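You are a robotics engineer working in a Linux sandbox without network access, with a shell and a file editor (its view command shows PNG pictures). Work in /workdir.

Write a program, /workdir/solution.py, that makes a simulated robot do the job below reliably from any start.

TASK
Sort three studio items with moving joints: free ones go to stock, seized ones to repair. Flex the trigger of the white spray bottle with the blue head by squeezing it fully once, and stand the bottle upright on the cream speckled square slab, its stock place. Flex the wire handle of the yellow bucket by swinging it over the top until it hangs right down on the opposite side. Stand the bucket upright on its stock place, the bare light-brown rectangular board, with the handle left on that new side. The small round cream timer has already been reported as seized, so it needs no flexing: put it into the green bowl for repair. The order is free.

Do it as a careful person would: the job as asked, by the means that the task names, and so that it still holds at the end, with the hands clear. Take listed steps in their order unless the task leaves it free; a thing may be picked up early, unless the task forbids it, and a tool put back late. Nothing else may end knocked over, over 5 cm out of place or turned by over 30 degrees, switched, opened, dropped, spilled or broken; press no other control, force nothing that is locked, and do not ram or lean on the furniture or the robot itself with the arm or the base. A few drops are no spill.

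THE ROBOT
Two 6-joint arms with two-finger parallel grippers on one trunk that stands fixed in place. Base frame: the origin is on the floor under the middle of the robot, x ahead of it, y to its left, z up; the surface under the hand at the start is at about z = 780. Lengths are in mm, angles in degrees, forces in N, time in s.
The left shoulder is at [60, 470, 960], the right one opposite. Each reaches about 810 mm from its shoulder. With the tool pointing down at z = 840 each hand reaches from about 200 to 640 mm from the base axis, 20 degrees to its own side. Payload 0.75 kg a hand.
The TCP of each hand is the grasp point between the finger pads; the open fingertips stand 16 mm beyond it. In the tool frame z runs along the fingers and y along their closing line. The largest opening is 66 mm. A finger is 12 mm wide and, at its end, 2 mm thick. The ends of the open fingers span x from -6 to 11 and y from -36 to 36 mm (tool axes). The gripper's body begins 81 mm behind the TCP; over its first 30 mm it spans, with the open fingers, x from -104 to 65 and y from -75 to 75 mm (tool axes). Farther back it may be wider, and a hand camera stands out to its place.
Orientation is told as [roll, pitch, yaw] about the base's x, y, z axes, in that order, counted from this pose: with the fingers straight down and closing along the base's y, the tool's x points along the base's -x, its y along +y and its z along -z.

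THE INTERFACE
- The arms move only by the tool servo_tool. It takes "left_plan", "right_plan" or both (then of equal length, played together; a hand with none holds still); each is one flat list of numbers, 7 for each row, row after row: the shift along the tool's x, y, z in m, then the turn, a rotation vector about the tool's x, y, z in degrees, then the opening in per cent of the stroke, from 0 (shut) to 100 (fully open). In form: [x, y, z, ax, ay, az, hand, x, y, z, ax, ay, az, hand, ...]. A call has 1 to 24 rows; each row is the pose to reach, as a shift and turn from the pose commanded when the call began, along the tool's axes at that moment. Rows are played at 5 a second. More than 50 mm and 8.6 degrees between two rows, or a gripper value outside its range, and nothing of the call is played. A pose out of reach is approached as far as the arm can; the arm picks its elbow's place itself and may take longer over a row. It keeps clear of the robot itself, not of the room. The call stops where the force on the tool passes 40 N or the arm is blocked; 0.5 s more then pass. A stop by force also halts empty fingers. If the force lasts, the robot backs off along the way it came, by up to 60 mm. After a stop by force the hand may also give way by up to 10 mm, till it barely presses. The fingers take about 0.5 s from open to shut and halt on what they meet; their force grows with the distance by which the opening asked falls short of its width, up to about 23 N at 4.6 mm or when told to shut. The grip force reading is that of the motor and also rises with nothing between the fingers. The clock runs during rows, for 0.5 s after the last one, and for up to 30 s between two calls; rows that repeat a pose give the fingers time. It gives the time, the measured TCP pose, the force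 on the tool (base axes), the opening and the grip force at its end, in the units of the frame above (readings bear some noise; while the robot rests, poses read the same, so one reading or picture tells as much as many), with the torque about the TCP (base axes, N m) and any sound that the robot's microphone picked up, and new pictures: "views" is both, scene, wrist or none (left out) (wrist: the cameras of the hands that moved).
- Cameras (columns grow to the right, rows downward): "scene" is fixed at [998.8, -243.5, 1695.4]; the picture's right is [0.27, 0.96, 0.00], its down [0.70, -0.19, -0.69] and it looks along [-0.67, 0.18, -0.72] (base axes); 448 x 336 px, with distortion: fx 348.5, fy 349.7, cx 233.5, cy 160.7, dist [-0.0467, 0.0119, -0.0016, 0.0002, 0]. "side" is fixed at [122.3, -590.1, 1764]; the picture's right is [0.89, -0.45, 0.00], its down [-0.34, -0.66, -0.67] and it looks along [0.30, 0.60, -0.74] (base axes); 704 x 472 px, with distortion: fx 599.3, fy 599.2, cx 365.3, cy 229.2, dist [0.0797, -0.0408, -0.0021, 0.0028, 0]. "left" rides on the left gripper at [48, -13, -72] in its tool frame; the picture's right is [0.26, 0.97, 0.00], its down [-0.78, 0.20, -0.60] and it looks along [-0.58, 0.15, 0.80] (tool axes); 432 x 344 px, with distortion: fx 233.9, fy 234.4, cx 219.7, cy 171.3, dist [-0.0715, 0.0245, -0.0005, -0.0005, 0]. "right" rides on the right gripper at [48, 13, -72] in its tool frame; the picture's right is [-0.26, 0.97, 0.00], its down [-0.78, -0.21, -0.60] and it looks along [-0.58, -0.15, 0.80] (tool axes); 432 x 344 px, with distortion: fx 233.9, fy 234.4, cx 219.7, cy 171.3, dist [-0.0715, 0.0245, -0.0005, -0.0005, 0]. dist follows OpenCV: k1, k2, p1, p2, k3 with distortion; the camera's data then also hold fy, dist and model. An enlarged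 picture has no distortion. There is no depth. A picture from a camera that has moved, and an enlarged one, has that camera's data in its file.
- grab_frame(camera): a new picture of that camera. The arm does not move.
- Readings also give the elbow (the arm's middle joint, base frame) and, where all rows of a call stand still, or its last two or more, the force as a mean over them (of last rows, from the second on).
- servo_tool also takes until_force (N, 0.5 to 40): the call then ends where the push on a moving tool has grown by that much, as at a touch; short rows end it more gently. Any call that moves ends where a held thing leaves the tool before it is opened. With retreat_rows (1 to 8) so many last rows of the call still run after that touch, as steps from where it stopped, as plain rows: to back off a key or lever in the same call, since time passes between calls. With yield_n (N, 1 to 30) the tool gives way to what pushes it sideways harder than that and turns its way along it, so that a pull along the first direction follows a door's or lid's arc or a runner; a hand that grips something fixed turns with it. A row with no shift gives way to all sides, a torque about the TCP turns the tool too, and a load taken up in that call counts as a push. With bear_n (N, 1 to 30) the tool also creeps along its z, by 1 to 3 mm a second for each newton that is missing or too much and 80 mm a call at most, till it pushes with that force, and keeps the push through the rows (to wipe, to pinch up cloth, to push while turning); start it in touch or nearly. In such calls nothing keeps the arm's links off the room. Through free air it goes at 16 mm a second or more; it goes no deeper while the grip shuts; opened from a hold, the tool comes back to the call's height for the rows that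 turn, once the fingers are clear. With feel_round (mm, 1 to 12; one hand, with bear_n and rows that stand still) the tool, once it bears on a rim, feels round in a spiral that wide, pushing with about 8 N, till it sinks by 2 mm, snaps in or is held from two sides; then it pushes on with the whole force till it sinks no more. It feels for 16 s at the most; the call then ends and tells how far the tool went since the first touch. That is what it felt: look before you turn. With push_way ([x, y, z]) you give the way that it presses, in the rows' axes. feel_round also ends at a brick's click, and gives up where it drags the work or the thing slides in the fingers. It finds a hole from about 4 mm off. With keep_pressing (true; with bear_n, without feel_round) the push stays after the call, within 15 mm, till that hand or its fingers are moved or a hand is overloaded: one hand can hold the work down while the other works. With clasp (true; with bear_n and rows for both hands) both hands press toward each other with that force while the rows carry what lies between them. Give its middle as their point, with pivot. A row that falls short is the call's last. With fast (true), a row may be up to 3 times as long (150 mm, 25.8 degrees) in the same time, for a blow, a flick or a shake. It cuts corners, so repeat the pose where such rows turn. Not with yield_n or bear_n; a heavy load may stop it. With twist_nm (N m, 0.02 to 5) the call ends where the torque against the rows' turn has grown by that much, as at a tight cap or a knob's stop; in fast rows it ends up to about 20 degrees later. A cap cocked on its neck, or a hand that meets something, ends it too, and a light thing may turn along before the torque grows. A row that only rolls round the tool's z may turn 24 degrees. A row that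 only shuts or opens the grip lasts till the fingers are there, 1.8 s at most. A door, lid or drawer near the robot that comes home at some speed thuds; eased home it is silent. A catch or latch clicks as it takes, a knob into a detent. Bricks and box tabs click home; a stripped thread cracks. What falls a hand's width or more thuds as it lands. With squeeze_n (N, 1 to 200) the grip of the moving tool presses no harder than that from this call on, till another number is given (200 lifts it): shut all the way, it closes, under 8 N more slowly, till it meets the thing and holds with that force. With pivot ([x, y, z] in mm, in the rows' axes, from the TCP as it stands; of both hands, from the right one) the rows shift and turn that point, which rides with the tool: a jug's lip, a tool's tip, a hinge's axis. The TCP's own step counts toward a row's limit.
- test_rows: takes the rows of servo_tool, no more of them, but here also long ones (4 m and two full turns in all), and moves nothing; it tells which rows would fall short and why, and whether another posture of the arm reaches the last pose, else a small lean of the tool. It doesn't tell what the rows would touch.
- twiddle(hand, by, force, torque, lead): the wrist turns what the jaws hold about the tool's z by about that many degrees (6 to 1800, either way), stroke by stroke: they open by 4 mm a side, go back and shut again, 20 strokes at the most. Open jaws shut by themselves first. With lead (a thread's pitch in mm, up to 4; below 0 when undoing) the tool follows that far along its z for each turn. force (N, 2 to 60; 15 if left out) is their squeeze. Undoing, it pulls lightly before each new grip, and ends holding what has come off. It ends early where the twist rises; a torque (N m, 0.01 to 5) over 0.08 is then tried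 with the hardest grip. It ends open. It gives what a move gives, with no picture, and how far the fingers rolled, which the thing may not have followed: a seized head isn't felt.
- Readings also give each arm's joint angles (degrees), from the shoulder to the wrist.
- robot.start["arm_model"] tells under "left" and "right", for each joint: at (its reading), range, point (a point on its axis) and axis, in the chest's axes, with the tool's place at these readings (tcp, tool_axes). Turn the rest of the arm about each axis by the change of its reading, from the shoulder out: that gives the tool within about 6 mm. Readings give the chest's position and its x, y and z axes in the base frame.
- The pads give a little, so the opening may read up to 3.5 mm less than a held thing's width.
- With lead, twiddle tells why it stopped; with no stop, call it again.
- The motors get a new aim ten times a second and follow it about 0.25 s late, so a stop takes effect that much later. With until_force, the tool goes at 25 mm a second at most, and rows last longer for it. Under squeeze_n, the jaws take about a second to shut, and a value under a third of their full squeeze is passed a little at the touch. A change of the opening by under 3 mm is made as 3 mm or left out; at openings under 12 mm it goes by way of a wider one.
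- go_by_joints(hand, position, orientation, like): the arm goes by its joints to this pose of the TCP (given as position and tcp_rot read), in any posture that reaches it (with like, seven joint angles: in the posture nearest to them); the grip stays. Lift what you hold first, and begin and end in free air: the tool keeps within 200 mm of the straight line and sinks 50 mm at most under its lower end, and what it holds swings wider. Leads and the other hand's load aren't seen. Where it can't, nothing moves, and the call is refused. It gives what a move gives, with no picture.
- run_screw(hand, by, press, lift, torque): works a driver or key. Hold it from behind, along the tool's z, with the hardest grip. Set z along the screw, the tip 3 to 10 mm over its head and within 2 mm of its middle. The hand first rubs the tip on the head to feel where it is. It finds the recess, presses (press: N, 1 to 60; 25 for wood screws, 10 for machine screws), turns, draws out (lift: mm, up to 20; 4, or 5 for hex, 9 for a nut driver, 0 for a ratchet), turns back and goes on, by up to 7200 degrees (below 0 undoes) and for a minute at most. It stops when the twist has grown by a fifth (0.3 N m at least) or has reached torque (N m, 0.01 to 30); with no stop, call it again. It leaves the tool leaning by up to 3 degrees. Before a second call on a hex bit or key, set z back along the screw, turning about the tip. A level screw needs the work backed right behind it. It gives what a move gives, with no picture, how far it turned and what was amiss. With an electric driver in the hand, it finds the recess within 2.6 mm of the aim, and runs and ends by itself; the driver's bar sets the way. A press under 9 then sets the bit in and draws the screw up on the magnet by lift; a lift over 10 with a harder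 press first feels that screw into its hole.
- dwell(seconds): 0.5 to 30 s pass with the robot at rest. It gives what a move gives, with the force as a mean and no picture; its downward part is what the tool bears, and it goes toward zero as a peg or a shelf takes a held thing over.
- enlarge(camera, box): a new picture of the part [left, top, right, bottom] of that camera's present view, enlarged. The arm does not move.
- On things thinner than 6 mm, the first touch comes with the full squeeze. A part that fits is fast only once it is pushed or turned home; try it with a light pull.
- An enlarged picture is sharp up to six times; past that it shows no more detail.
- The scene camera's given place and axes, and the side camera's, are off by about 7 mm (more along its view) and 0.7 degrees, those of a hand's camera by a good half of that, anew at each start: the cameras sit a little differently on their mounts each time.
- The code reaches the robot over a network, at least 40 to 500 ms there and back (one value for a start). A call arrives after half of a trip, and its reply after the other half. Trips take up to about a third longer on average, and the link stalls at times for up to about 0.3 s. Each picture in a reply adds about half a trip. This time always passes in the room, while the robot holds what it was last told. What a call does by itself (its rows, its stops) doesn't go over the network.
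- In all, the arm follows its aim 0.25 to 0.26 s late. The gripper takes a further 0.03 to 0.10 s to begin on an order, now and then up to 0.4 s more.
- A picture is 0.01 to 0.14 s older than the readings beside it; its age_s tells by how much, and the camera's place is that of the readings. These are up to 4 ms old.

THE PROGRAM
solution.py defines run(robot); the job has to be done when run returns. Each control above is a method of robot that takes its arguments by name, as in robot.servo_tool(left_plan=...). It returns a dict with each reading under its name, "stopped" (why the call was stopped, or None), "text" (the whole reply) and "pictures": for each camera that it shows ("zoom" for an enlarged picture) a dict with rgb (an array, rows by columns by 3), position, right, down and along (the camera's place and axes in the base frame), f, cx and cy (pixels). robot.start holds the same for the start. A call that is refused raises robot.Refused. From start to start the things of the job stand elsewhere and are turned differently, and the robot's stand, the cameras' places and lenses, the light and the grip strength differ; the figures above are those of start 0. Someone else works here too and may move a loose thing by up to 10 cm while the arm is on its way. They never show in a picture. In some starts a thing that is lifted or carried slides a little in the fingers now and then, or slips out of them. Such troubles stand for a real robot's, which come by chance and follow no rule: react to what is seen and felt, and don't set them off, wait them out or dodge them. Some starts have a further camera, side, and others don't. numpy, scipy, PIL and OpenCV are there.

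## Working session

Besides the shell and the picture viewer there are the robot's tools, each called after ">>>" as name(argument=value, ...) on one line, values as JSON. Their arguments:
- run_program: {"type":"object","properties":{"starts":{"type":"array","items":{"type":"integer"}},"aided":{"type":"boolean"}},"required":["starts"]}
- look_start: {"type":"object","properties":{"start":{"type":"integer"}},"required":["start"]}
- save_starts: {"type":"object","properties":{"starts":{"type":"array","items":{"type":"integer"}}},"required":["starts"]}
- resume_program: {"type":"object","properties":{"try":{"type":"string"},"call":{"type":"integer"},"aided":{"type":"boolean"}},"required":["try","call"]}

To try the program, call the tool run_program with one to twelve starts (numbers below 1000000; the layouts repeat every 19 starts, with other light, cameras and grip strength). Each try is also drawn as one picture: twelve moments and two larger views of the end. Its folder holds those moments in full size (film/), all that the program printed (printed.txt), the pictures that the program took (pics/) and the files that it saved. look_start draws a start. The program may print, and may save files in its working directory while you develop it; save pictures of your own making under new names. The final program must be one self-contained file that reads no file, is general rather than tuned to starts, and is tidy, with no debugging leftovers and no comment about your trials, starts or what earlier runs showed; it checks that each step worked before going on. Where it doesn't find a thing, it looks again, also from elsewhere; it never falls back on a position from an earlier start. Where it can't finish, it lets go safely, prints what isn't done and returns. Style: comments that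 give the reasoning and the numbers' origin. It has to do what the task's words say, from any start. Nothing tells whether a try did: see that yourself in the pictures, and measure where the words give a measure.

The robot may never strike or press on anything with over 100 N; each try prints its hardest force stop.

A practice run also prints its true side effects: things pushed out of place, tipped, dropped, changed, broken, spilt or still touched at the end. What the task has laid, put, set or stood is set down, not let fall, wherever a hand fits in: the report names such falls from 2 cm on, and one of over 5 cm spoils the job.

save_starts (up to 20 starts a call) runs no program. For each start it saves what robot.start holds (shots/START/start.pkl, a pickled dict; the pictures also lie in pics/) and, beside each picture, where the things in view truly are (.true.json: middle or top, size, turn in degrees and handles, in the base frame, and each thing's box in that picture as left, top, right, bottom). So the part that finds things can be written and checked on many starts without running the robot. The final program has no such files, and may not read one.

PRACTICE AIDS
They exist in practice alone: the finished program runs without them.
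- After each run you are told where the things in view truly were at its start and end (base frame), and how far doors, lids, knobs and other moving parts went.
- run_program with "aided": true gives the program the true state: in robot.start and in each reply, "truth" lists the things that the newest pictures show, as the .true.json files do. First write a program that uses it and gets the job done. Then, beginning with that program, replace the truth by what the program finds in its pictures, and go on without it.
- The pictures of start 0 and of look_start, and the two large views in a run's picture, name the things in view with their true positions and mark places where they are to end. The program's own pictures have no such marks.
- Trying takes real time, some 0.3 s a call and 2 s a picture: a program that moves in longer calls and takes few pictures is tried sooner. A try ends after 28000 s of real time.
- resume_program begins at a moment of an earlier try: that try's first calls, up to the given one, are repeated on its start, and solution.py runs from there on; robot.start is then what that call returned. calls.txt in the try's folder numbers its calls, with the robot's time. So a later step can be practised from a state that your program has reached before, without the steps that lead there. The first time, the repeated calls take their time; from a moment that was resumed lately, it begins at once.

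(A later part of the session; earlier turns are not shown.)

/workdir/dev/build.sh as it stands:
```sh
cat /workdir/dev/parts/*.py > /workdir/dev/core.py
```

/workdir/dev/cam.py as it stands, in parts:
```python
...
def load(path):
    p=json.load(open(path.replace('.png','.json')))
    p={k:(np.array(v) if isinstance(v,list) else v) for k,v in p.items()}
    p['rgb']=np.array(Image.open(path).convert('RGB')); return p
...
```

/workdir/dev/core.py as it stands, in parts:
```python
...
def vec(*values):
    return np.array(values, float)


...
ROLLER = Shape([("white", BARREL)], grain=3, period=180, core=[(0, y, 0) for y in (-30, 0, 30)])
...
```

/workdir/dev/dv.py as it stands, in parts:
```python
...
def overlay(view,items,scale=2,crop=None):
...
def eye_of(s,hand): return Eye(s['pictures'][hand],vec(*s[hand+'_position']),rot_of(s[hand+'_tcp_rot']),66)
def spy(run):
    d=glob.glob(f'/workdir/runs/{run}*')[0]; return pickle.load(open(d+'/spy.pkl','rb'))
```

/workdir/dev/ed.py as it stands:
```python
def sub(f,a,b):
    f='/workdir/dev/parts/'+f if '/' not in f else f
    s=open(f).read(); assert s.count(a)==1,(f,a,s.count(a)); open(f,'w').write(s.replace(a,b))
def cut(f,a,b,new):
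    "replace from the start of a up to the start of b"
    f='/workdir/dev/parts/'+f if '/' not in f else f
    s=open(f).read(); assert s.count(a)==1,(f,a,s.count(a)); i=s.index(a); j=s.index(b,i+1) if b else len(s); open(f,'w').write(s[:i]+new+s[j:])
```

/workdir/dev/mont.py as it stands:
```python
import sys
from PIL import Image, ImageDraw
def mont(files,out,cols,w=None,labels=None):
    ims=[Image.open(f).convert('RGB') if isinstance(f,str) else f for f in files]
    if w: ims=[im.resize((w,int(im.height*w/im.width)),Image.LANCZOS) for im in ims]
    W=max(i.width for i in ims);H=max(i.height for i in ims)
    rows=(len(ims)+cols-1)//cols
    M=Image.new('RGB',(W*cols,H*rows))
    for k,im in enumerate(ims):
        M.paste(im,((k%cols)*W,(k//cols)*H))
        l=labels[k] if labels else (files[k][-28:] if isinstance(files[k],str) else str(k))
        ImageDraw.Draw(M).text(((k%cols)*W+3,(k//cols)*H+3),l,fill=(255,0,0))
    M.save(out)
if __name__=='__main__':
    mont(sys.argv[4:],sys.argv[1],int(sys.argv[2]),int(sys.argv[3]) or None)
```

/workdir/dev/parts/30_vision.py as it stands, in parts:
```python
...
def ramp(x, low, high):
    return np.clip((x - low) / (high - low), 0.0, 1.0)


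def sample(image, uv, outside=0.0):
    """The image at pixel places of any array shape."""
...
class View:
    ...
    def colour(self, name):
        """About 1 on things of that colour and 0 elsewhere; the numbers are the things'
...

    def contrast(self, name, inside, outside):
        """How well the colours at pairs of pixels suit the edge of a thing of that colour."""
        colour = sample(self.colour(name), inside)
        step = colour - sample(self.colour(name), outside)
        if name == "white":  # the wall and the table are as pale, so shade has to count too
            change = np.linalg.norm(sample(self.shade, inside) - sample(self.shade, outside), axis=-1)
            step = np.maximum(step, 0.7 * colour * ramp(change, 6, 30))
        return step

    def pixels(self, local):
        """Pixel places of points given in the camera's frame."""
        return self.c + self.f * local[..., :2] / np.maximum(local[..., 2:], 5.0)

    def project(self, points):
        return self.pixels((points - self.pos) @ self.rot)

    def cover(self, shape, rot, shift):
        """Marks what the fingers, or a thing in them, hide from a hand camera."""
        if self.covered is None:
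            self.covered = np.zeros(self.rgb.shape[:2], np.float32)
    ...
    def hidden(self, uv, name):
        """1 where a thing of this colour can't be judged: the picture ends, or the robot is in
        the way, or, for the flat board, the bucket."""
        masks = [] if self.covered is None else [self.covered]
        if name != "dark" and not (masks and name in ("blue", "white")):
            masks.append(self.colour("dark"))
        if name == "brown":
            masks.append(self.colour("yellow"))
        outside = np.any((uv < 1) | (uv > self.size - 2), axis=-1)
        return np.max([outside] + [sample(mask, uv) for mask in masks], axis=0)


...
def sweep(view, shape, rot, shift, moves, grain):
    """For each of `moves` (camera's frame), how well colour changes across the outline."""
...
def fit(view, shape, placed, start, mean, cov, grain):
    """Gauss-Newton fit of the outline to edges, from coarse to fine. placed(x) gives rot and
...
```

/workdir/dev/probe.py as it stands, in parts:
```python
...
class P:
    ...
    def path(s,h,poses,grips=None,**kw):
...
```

View /workdir/dev/m.png

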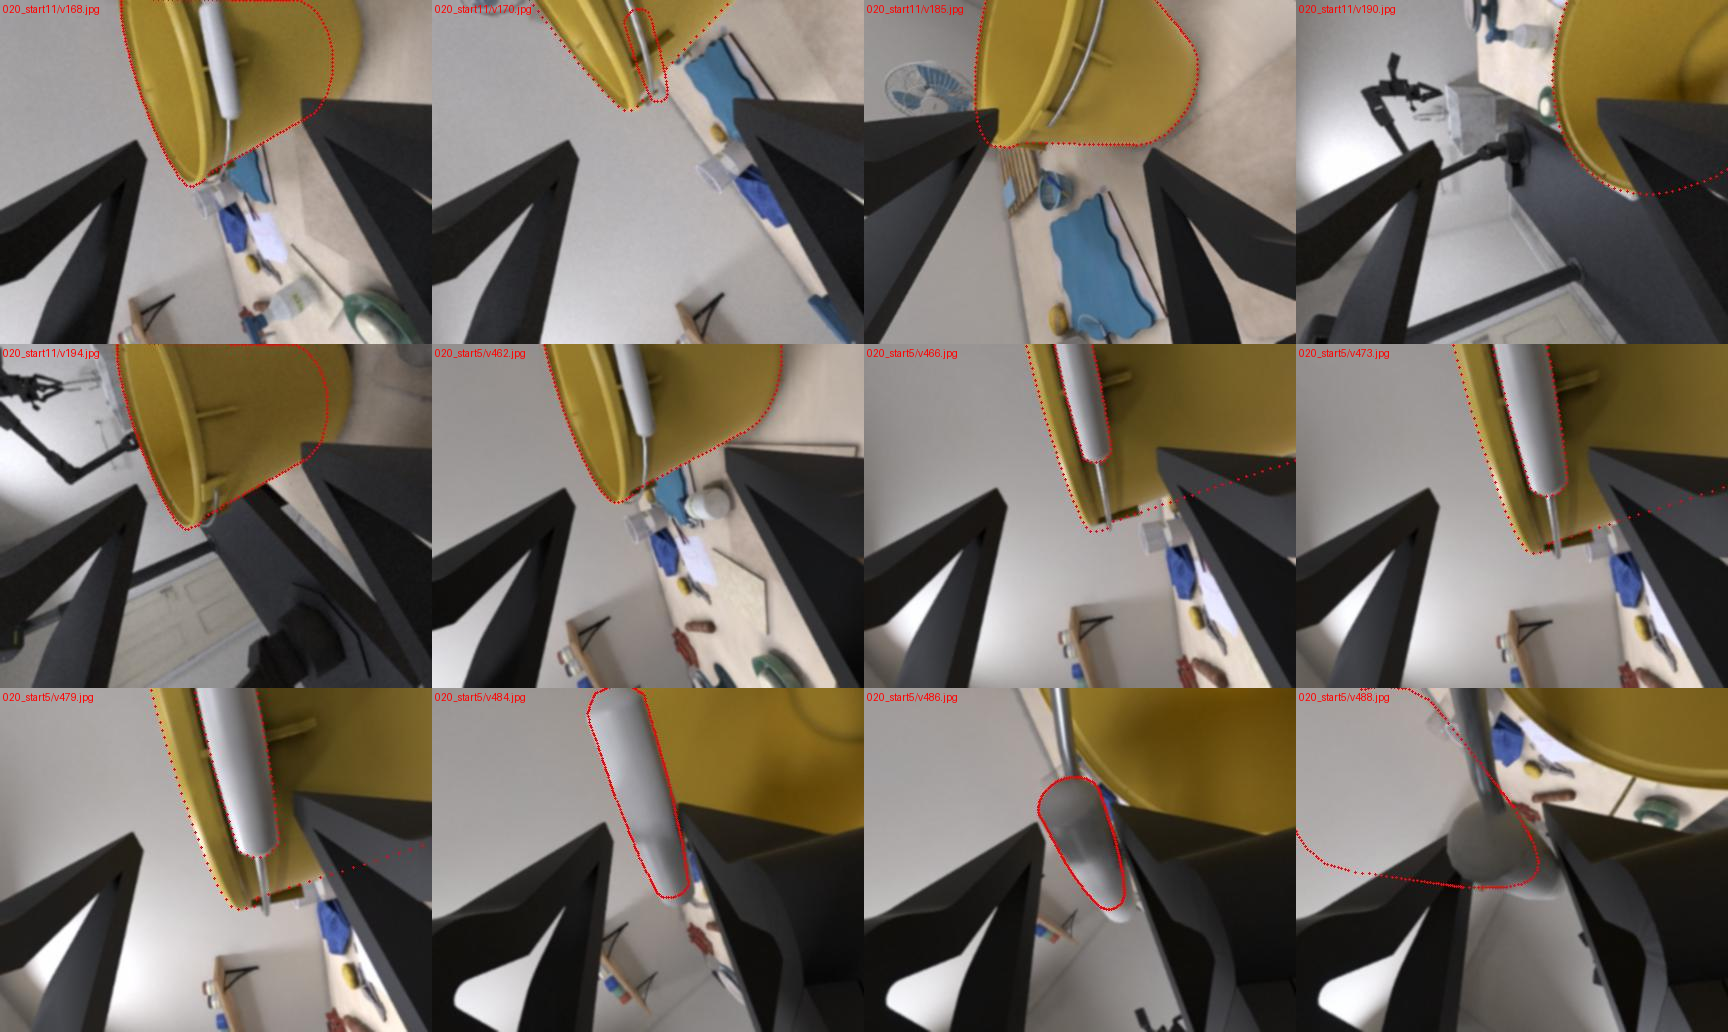

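```bash
cd /workdir/runs; for d in 019_start0 020_start{1,2,3,5}; do echo == $d; grep -E "roller score|picked \('handle|fingers right \(0|bucket\+h|plan |TRUE bucket" $d/log.txt | awk '/plan /{f=1} f' | cut -c1-150 | head -24; done
```

```text
== 019_start0
161 186s plan right (array([ 473.2, -246.1,  780.3,    3. ]), 1, -15, -35, -35)
163 188s   track bucket+h off 19.7 [ 480.  -228.4  785.7    2.6    1.2    0.8   -0.3] sup 0.76
166 192s   track bucket+h off 3.7 [ 478.5 -226.   783.4    1.5    1.9    0.7   -0.1] sup 0.62
168 194s   track bucket+h off 0.7 [ 478.7 -226.7  783.6    1.6    2.1    0.7   -0.1] sup 0.60
172 198s   track bucket+h off 0.6 [ 479.2 -226.5  783.4    1.8    2.2    0.8   -0.1] sup 0.59
175 201s   track bucket+h off 0.1 [ 479.2 -226.5  783.5    1.8    2.2    0.8   -0.1] sup 0.60
178 207s   TRUE bucket [ 479. -243.  912.  -88.    0.]
180 210s   roller score 0.69 [-7.6 -9.  -2.4] -> [-7.1 -9.4 -2.9] sup 0.55
182 213s   roller score 0.64 [-2.8 -6.  -0.8] -> [-1.6 -5.2 -3.1] sup 0.64
184 216s   roller score 0.54 [ 0.4  0.  -4. ] -> [ 0.8  1.  -3.7] sup 0.67
186 219s fingers right (0,) {} p [ 482.8 -235.4 1166. ] q [  15.    0.   85.   43.   60. -104.] gap 17.4 grip 22.9 F [ 3.9  1.9 -0.3]
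197 238s   TRUE bucket [ 406.   26.  919. -123.    0.]
198 238s   roller score 0.57 [3.6 3.  5.6] -> [5.8 8.4 5.4] sup 0.72
205 244s   roller score 0.64 [ 6.8 -3.  -2.4] -> [ 9.1  0.8 -3.5] sup 0.78
207 248s   roller score 0.60 [10.   0.  -2.4] -> [11.2  0.9 -3.3] sup 0.73
209 252s   roller score 0.69 [10.  3. -4.] -> [ 8.3 -0.6 -2.3] sup 0.63
== 020_start1
186 215s plan right (array([ 481. , -396.1,  780.6,   -3. ]), 1, -15, -35, -25)
188 216s   track bucket+h off 14.4 [ 480.5 -410.5  780.5   -2.7   -0.7   -0.1    0.4] sup 0.77
190 218s   track bucket+h off 4.8 [ 481.7 -406.7  783.1   -2.3   -1.4    0.3    0.4] sup 0.53
192 220s   track bucket+h off 1.9 [ 482.2 -405.2  782.1   -1.9   -1.5    0.8    0.4] sup 0.58
194 221s   track bucket+h off 1.0 [ 482.8 -404.5  781.8   -1.7   -1.6    1.     0.4] sup 0.58
200 227s   track bucket+h off 0.7 [ 483.  -403.9  781.8   -1.6   -1.6    1.1    0.4] sup 0.56
203 233s   TRUE bucket [ 479. -393.  912.  -88.    0.]
205 236s   roller score 0.75 [-2.8  0.  -5.6] -> [-2.5 -0.1 -7.1] sup 0.80
207 238s   roller score 0.65 [-4.4  9.   0.8] -> [-5.1  8.   1.1] sup 0.69
209 241s   roller score 0.51 [ -2.8 -24.    2.4] -> [ -3.1 -23.7   3. ] sup 0.44
213 244s fingers right (0,) {} p [ 487.9 -390.1 1168.5] q [ -10.   -2.   89.   55.   74. -120.] gap 16.6 grip 32.8 F [12.  -2.4  3.6]
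216 248s picked ('handle', 18.0, 32.0) p [ 488.5 -390.5 1200.1] q [ -11.   -1.   82.   53.   78. -115.] gap 16.4 grip 32.9 F [ 0.5 -2.  -9.3]
217 248s   TRUE bucket [ 480. -388.  945.  -90.    1.]
225 262s   TRUE bucket [ 403. -113.  929. -113.    6.]
227 264s   TRUE bucket [ 406. -102.  919. -114.    0.]
228 264s   roller score 0.54 [11.6 24.  -5.6] -> [14.6 28.7 -6.5] sup 0.69
240 271s fingers right (0,) {} p [ 423.8 -102.7 1168.1] q [ 50.  -1.  88. -22.  39. -17.] gap 16.1 grip 33.4 F [-0.8 -3.1  3.1]
243 274s picked ('handle', 18.0, 25.0) p [ 423.5 -101.9 1192. ] q [ 50.  -0.  82. -20.  44. -20.] gap 15.9 grip 32.6 F [ 0.8 -1.1 -9.5]
244 274s   TRUE bucket [ 411.  -99.  944. -114.    1.]
249 280s   TRUE bucket [ 400. -125.  925. -115.    1.]
251 282s   TRUE bucket [ 401. -121.  919. -115.    0.]
252 282s   roller score 0.59 [ -2.8 -24.    8.8] -> [ -3.4 -23.3   8.4] sup 0.56
258 287s   roller score 0.53 [-14.  -6.  12.] -> [-14.1  -7.2  11.8] sup 0.48
260 290s   roller score 0.52 [-10.8   9.   10.4] -> [-10.5  10.5  11. ] sup 0.22
== 020_start2
176 174s plan right (array([ 426.4, -234.9,  780.2,    3. ]), 1, -15, -35, -35)
178 176s   track bucket+h off 16.1 [ 434.7 -224.7  789.4    2.4    3.1    0.9    0.2] sup 0.80
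180 178s   track bucket+h off 5.3 [ 429.8 -225.9  788.2    1.6    3.5    0.9    0.4] sup 0.57
182 180s   track bucket+h off 0.6 [ 430.3 -225.9  788.     1.7    3.6    0.9    0.4] sup 0.59
184 181s   track bucket+h off 0.3 [ 430.5 -225.7  788.     1.8    3.7    0.9    0.4] sup 0.58
186 182s   track bucket+h off 0.7 [ 430.7 -226.4  788.     1.7    3.8    0.9    0.3] sup 0.58
189 189s   TRUE bucket [ 430. -242.  912.  -88.    0.]
191 191s   roller score 0.71 [ -2.8  -6.  -10.4] -> [ -3.2  -6.3 -11.1] sup 0.48
193 193s   roller score 0.60 [ 6.8 -6.  -5.6] -> [ 9.2 -4.8 -8.4] sup 0.50
195 196s   roller score 0.49 [-14.  -21.   -0.8] -> [-13.2 -20.2  -1.4] sup 0.45
199 199s fingers right (0,) {} p [ 442.6 -232.1 1163.7] q [  18.   -7.   94.   40.   57. -101.] gap 17.9 grip 26.2 F [-1.  -0.8  1.4]
202 202s picked ('handle', 18.0, 32.0) p [ 442.4 -233.2 1193.5] q [ 18.  -6.  86.  37.  62. -96.] gap 17.2 grip 25.5 F [ -1.5   0.7 -10. ]
203 202s   TRUE bucket [ 437. -232.  943.  -89.    3.]
210 214s   TRUE bucket [ 356.   28.  924. -124.    2.]
212 216s   TRUE bucket [ 358.   31.  919. -124.    0.]
213 216s   roller score 0.56 [ 5.2  3.  10.4] -> [ 7.3  8.1 10. ] sup 0.75
219 220s   roller score 0.74 [10.  -3.  -5.6] -> [11.2 -0.8 -6.7] sup 0.73
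221 224s   roller score 0.63 [10.   0.  -5.6] -> [ 9.6 -0.7 -5.6] sup 0.65
223 228s   roller score 0.71 [10.   0.  -7.2] -> [ 8.7 -1.6 -5.4] sup 0.57
== 020_start3
164 175s plan right (array([ 485.1, -239.1,  779.8,    6. ]), 1, -15, -35, -35)
166 176s   track bucket+h off 25.6 [ 482.9 -214.9  787.5    6.2   -0.2    2.8   -0.7] sup 0.59
169 180s   track bucket+h off 8.3 [ 478.5 -208.3  785.1    6.5    1.5    2.6   -0.8] sup 0.51
171 182s   track bucket+h off 9.5 [ 479.9 -217.6  785.9    3.     2.     1.8   -0.6] sup 0.54
174 184s   track bucket+h off 1.4 [ 480.5 -218.9  786.1    2.7    2.2    1.6   -0.6] sup 0.55
177 186s   track bucket+h off 0.1 [ 480.5 -219.   786.2    2.7    2.2    1.5   -0.6] sup 0.56
180 189s   track bucket+h off 0.7 [ 480.6 -219.7  786.1    2.6    2.3    1.5   -0.8] sup 0.55
183 196s   TRUE bucket [ 479. -242.  912.  -88.    0.]
185 198s   roller score 0.65 [-2.8  0.  -8.8] -> [-5.5 -2.2 -2.1] sup 0.44
187 200s   roller score 0.58 [  2.    3.  -10.4] -> [-1.3  0.6 -5.8] sup 0.45
189 203s   roller score 0.49 [  0.4 -15.   -8.8] -> [  0.3 -17.4  -9.3] sup 0.64
193 207s fingers right (0,) {} p [ 485.1 -232.4 1159.2] q [  15.    1.   86.   44.   60. -106.] gap 16.9 grip 33.1 F [16.1  5.   5.8]
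196 211s picked ('handle', 18.0, 32.0) p [ 485.7 -232.4 1188.5] q [  15.    2.   78.   41.   65. -101.] gap 16.9 grip 33.0 F [  1.5  -1.5 -11.1]
197 211s   TRUE bucket [ 476. -241.  942.  -88.    1.]
205 225s   TRUE bucket [ 396.   17.  920. -124.    0.]
208 227s   roller score 0.55 [ 2.  -3.   8.8] -> [ 2.1 -2.   8.9] sup 0.68
214 232s   roller score 0.69 [10.   0.  -7.2] -> [ 9.7 -1.5 -7.2] sup 0.58
216 236s   roller score 0.71 [ 8.4  0.  -7.2] -> [ 6.2 -2.3 -5.7] sup 0.65
218 239s   roller score 0.77 [ 5.2  0.  -7.2] -> [ 4.8 -0.5 -6.9] sup 0.73
== 020_start5
462 335s plan right (array([ 472.7, -289.5,  780.4,   -6. ]), 1, -15, -35, -25)
464 337s   track bucket+h off 39.2 [ 480.5 -327.9  781.2   -5.1    1.    -1.    -0.5] sup 0.70
466 339s   track bucket+h off 11.4 [ 482.4 -318.1  786.7   -2.3    0.2   -0.6   -0.7] sup 0.53
468 341s   track bucket+h off 5.2 [ 485.1 -322.4  785.6   -4.7   -0.3   -0.1   -0.7] sup 0.56
471 343s   track bucket+h off 1.3 [ 485.  -321.3  784.8   -4.8   -0.4    0.3   -0.7] sup 0.56
473 344s   track bucket+h off 0.2 [ 485.1 -321.1  784.8   -4.8   -0.4    0.5   -0.7] sup 0.57
479 351s   track bucket+h off 1.8 [ 485.8 -319.5  784.4   -4.5   -0.4    0.6   -0.4] sup 0.56
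482 357s   TRUE bucket [ 479. -294.  912.  -87.    0.]
484 359s   roller score 0.58 [ -1.2   0.  -12. ] -> [ -0.6   0.7 -15.1] sup 0.71
486 362s   roller score 0.61 [-4.4 18.   0.8] -> [-5.3 16.9  1.4] sup 0.63
488 365s   roller score 0.50 [  2. -18.   4.] -> [  0.2 -18.7   4.2] sup 0.40
492 368s fingers right (0,) {} p [ 496.8 -297.7 1164.6] q [   6.   -2.   90.   48.   60. -108.] gap 16.7 grip 32.0 F [12.8  2.5  3.9]
495 372s picked ('handle', 18.0, 32.0) p [ 497.7 -296.9 1194.9] q [   6.   -1.   83.   46.   65. -103.] gap 16.5 grip 32.2 F [ 4.4 -0.3 -7.5]
496 372s   TRUE bucket [ 479. -291.  944.  -87.    0.]
503 386s   TRUE bucket [ 385.   -1.  923. -113.    2.]
505 388s   TRUE bucket [ 386.    3.  919. -112.    0.]
506 388s   roller score 0.50 [ 5.2 18.  -8.8] -> [ 6.5 17.4 -7.9] sup 0.50
528 401s fingers right (0,) {} p [ 424.9  -17.7 1157.9] q [ 58.  14.  69. -29.  49.  -9.] gap 19.6 grip 32.2 F [ 7.2 11.3  2. ]
529 401s   TRUE bucket [ 354.   24.  919. -116.    0.]
532 405s picked ('handle', 18.0, 25.0) p [ 425.4  -16.3 1183.6] q [ 58.  16.  62. -27.  53. -12.] gap 19.6 grip 32.4 F [ 1.9  2.8 -9.2]
533 405s   TRUE bucket [ 373.   26.  938. -118.    2.]
537 411s   TRUE bucket [ 383.   -9.  921. -120.    1.]
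539 413s   TRUE bucket [ 384.   -8.  919. -120.    0.]
540 413s   roller score 0.47 [ -1.2 -24.    2.4] -> [ -2.3 -23.9   2.9] sup 0.18
```

```bash
cd /workdir/dev; cat > /tmp/e1.py <<'E'
import sys; sys.path.insert(0,'/workdir/dev')
from ed import *
sub('30_vision.py','''            step = np.maximum(step, 0.7 * colour * ramp(change, 6, 30))
        return step
''','''            step = np.maximum(step, 0.7 * colour * ramp(change, 6, 30))
            step *= 1 - 0.8 * ramp(sample(self.covered, outside) - sample(self.covered, inside), 0, 1)
        return step
''')
sub('30_vision.py','''        masks = [] if self.covered is None else [self.covered]
        if name != "dark" and not (masks and name in ("blue", "white")):
            masks.append(self.colour("dark"))
''','''        masks = [] if self.covered is None or name == "white" else [self.covered]
        if name not in ("dark", "white") and not (masks and name == "blue"):
            masks.append(self.colour("dark"))
''')
E
python3 /tmp/e1.py; sh build.sh; cat > t_roll.py <<'E'
from dv import *
import sys
ims=[];lab=[]
for d in sys.argv[1:]:
    s,p=spy(d); eye=eye_of(s,'right'); P={n:pics for n,_,_,pics,_ in p}
    V=pickle.load(open(glob.glob(f'/workdir/runs/{d}')[0]+'/roller.pkl','rb'))
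    for k,(n,rgb,tint,cov,f,c,(rot,shift)) in enumerate(V[:4]):
        if k<2: continue
        view=eye.view(P[n]['right'],30)
        prof=[]
        for y in range(-24,25,4):
            moves=np.mgrid[-14:15:1.2,y:y+1,-20:21:1.2].reshape(3,-1).T
            sc=sweep(view,ROLLER,rot,shift+rot@vec(0,y,0),(moves*(1,0,1))@rot.T,1.3); prof.append((sc.max(),moves[sc.argmax()]))
        print(d,n,' '.join('%2d'%(100*a) for a,_ in prof),max(prof,key=lambda a:a[0])[1])
        move=max(prof,key=lambda a:a[0])[1]
        x,_,sup=fit(view,ROLLER,lambda x:(rot,shift+rot@x),move,move,np.diag([8,12,8])**2,1.5)
        ims.append(overlay(view,[(ROLLER,(rot,shift+rot@x))],1).crop((80,30,340,290))); lab.append('%s %d %s %.2f'%(d[-6:],n,x,sup))
mont(ims,'m.png',6,None,lab)
E
python3 t_roll.py 019_start0 020_start{1,2,3,5,7}
```

```text
019_start0 184 54 46 48 51 49 56 59 54 47 41 41 36 35 [ 0.4  0.  -4.4]
019_start0 198 49 49 50 52 52 48 55 67 68 65 54 54 55 [6.4 8.  5.2]Traceback (most recent call last):
  File "/workdir/dev/t_roll.py", line 9, in <module>
    view=eye.view(P[n]['right'],30)
                  ~~~~^^^^^^^^^
KeyError: 'right'
```

View /workdir/dev/m.png

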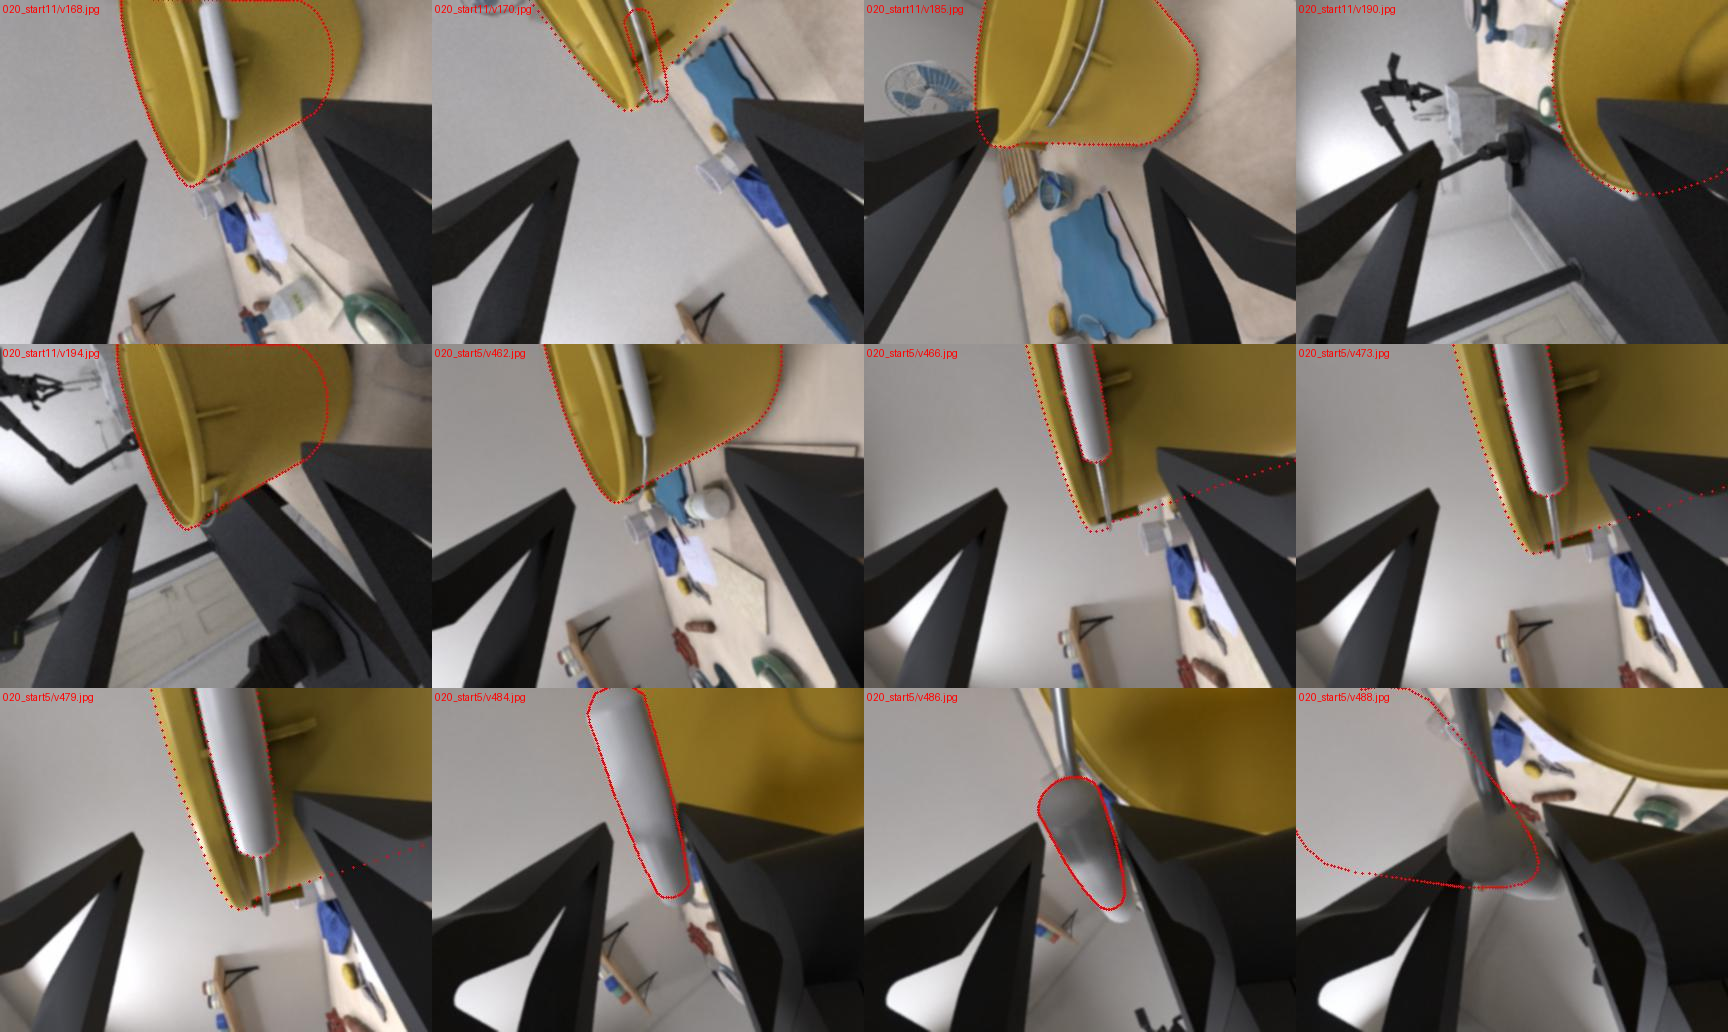

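```bash
cd /workdir/dev; sed -i "s/s,p=spy(d); eye/s,p=pickle.load(open(f'\/workdir\/runs\/{d}\/spy.pkl','rb')); eye/" t_roll.py; sed -i "s/d=glob.glob(f'\/workdir\/runs\/{run}\*')\[0\]/d=sorted(glob.glob(f'\/workdir\/runs\/{run}*'))[0]/" dv.py; python3 t_roll.py 019_start0 020_start{1,2,3,5,7}
```

```text
019_start0 184 54 46 48 51 49 56 59 54 47 41 41 36 35 [ 0.4  0.  -4.4]
019_start0 198 49 49 50 52 52 48 55 67 68 65 54 54 55 [6.4 8.  5.2]
020_start1 209 49 52 56 52 51 58 54 63 54 46 47 46 43 [-5.6  4.   2.8]
020_start1 228 46 52 55 58 56 53 49 52 55 53 49 61 64 [12.4 24.  -5.6]
020_start2 195 54 54 54 59 57 54 61 51 46 45 44 39 35 [-5.6  0.   1.6]
020_start2 213 48 45 51 49 48 47 50 64 65 57 51 52 57 [ 6.4  8.  10. ]
020_start3 189 54 45 45 46 47 47 44 40 38 33 34 29 29 [ -0.8 -24.   -9.2]
020_start3 208 54 48 53 59 55 63 60 58 58 56 53 52 52 [ 1.6 -4.  10. ]
020_start5 488 55 46 51 55 49 59 58 51 59 57 52 50 47 [-9.2 -4.   2.8]
020_start5 506 64 56 59 62 53 49 52 44 48 54 60 63 63 [ -6.8 -24.  -11.6]
020_start7 228 45 42 41 42 44 50 53 58 57 45 40 43 38 [  7.6   4.  -15.2]
```

View /workdir/dev/m.png

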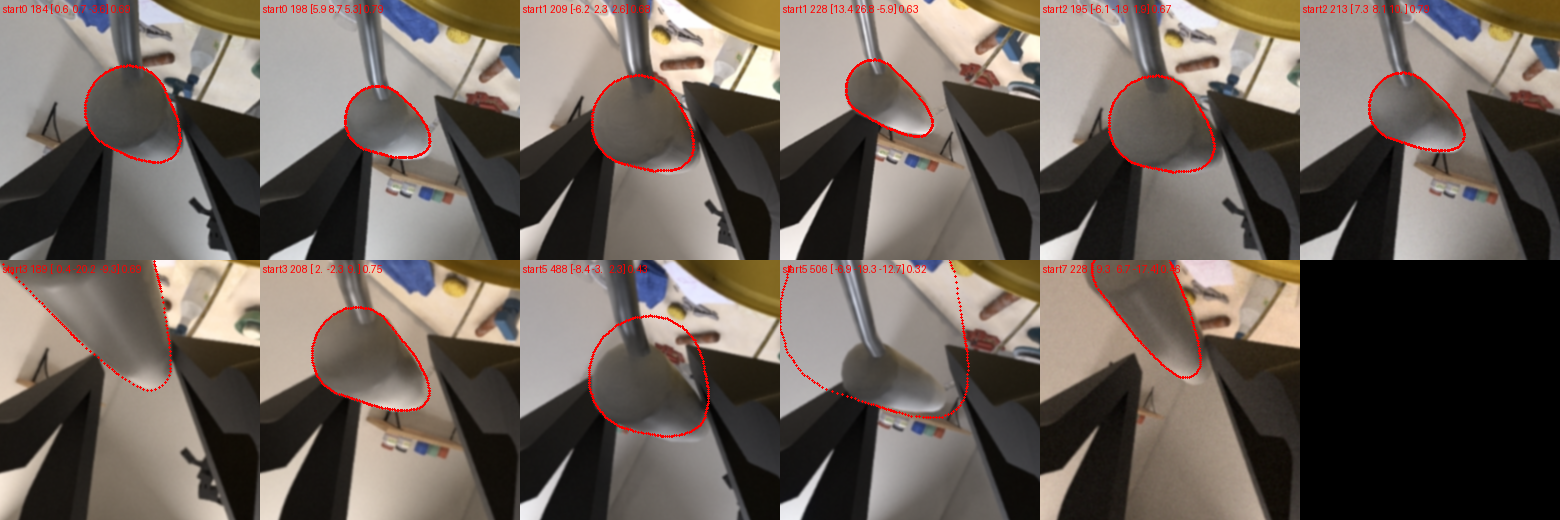

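```bash
cd /workdir/dev; cat > /tmp/e2.py <<'E'
import sys; sys.path.insert(0,'/workdir/dev')
from ed import *
cut('30_vision.py','    def contrast(','    def pixels(','''    def contrast(self, name, inside, outside):
        """How well the colours at pairs of pixels suit the edge of a thing of that colour."""
        colour = sample(self.colour(name), inside)
        if name != "white":
            return colour - sample(self.colour(name), outside)
        # Wall and table are as pale as the roller, so any edge counts that runs the right way,
        # unless it is a finger's own. Directions are compared as doubled angles.
        if "grain" not in self.maps:
            slope = sum(k * cv2.Sobel(self.shade, cv2.CV_32F, *axis, scale=1 / 8)
                        for k, axis in ((1, (1, 0)), (1j, (0, 1))))
            double = np.sum(slope**2, 2)
            tensor = cv2.GaussianBlur(np.dstack([double.real, double.imag, abs(double)]), (0, 0), 1.5)
            self.maps["grain"] = np.float32(tensor[..., :2] / (tensor[..., 2:] + 2.0))
        across = (outside - inside) @ (1, 1j)
        agree = np.real(sample(self.maps["grain"], (inside + outside) / 2) @ (1, 1j) * abs(across) ** 2 / across**2)
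        finger = abs(sample(self.covered, outside) - sample(self.covered, inside))
        return colour * agree * (1 - 0.6 * finger)

''')
E
python3 /tmp/e2.py; sh build.sh; python3 t_roll.py 019_start0 020_start{1,2,3,5,7}
```

```text
019_start0 184 22 25 27 29 31 48 60 53 40 39 35 34 34 [ 0.4  0.  -3.2]
019_start0 198 23 27 32 40 37 36 42 64 70 65 48 49 44 [5.2 8.  5.2]
020_start1 209 30 23 29 35 36 45 47 58 44 38 33 36 36 [-5.6  4.   2.8]
020_start1 228 38 35 35 38 43 42 37 36 38 39 42 64 66 [11.2 24.  -5.6]
020_start2 195 24 28 30 36 40 45 55 39 39 35 34 33 33 [-5.6  0.   1.6]
020_start2 213 24 28 30 28 34 41 39 57 59 53 36 38 41 [ 7.6  8.  10. ]
020_start3 189 53 45 48 45 40 39 36 39 38 37 35 31 33 [  0.4 -24.   -9.2]
020_start3 208 30 37 35 43 39 55 63 44 39 38 33 32 34 [2.8 0.  8.8]
020_start5 488 35 32 28 28 30 38 39 34 41 38 36 34 35 [-3.2  8.   4. ]
020_start5 506 56 38 31 32 27 29 30 31 38 47 54 56 54 [ -5.6 -24.  -12.8]
020_start7 228 28 27 32 34 40 43 44 55 51 40 42 47 44 [ 10.    4.  -16.4]
```

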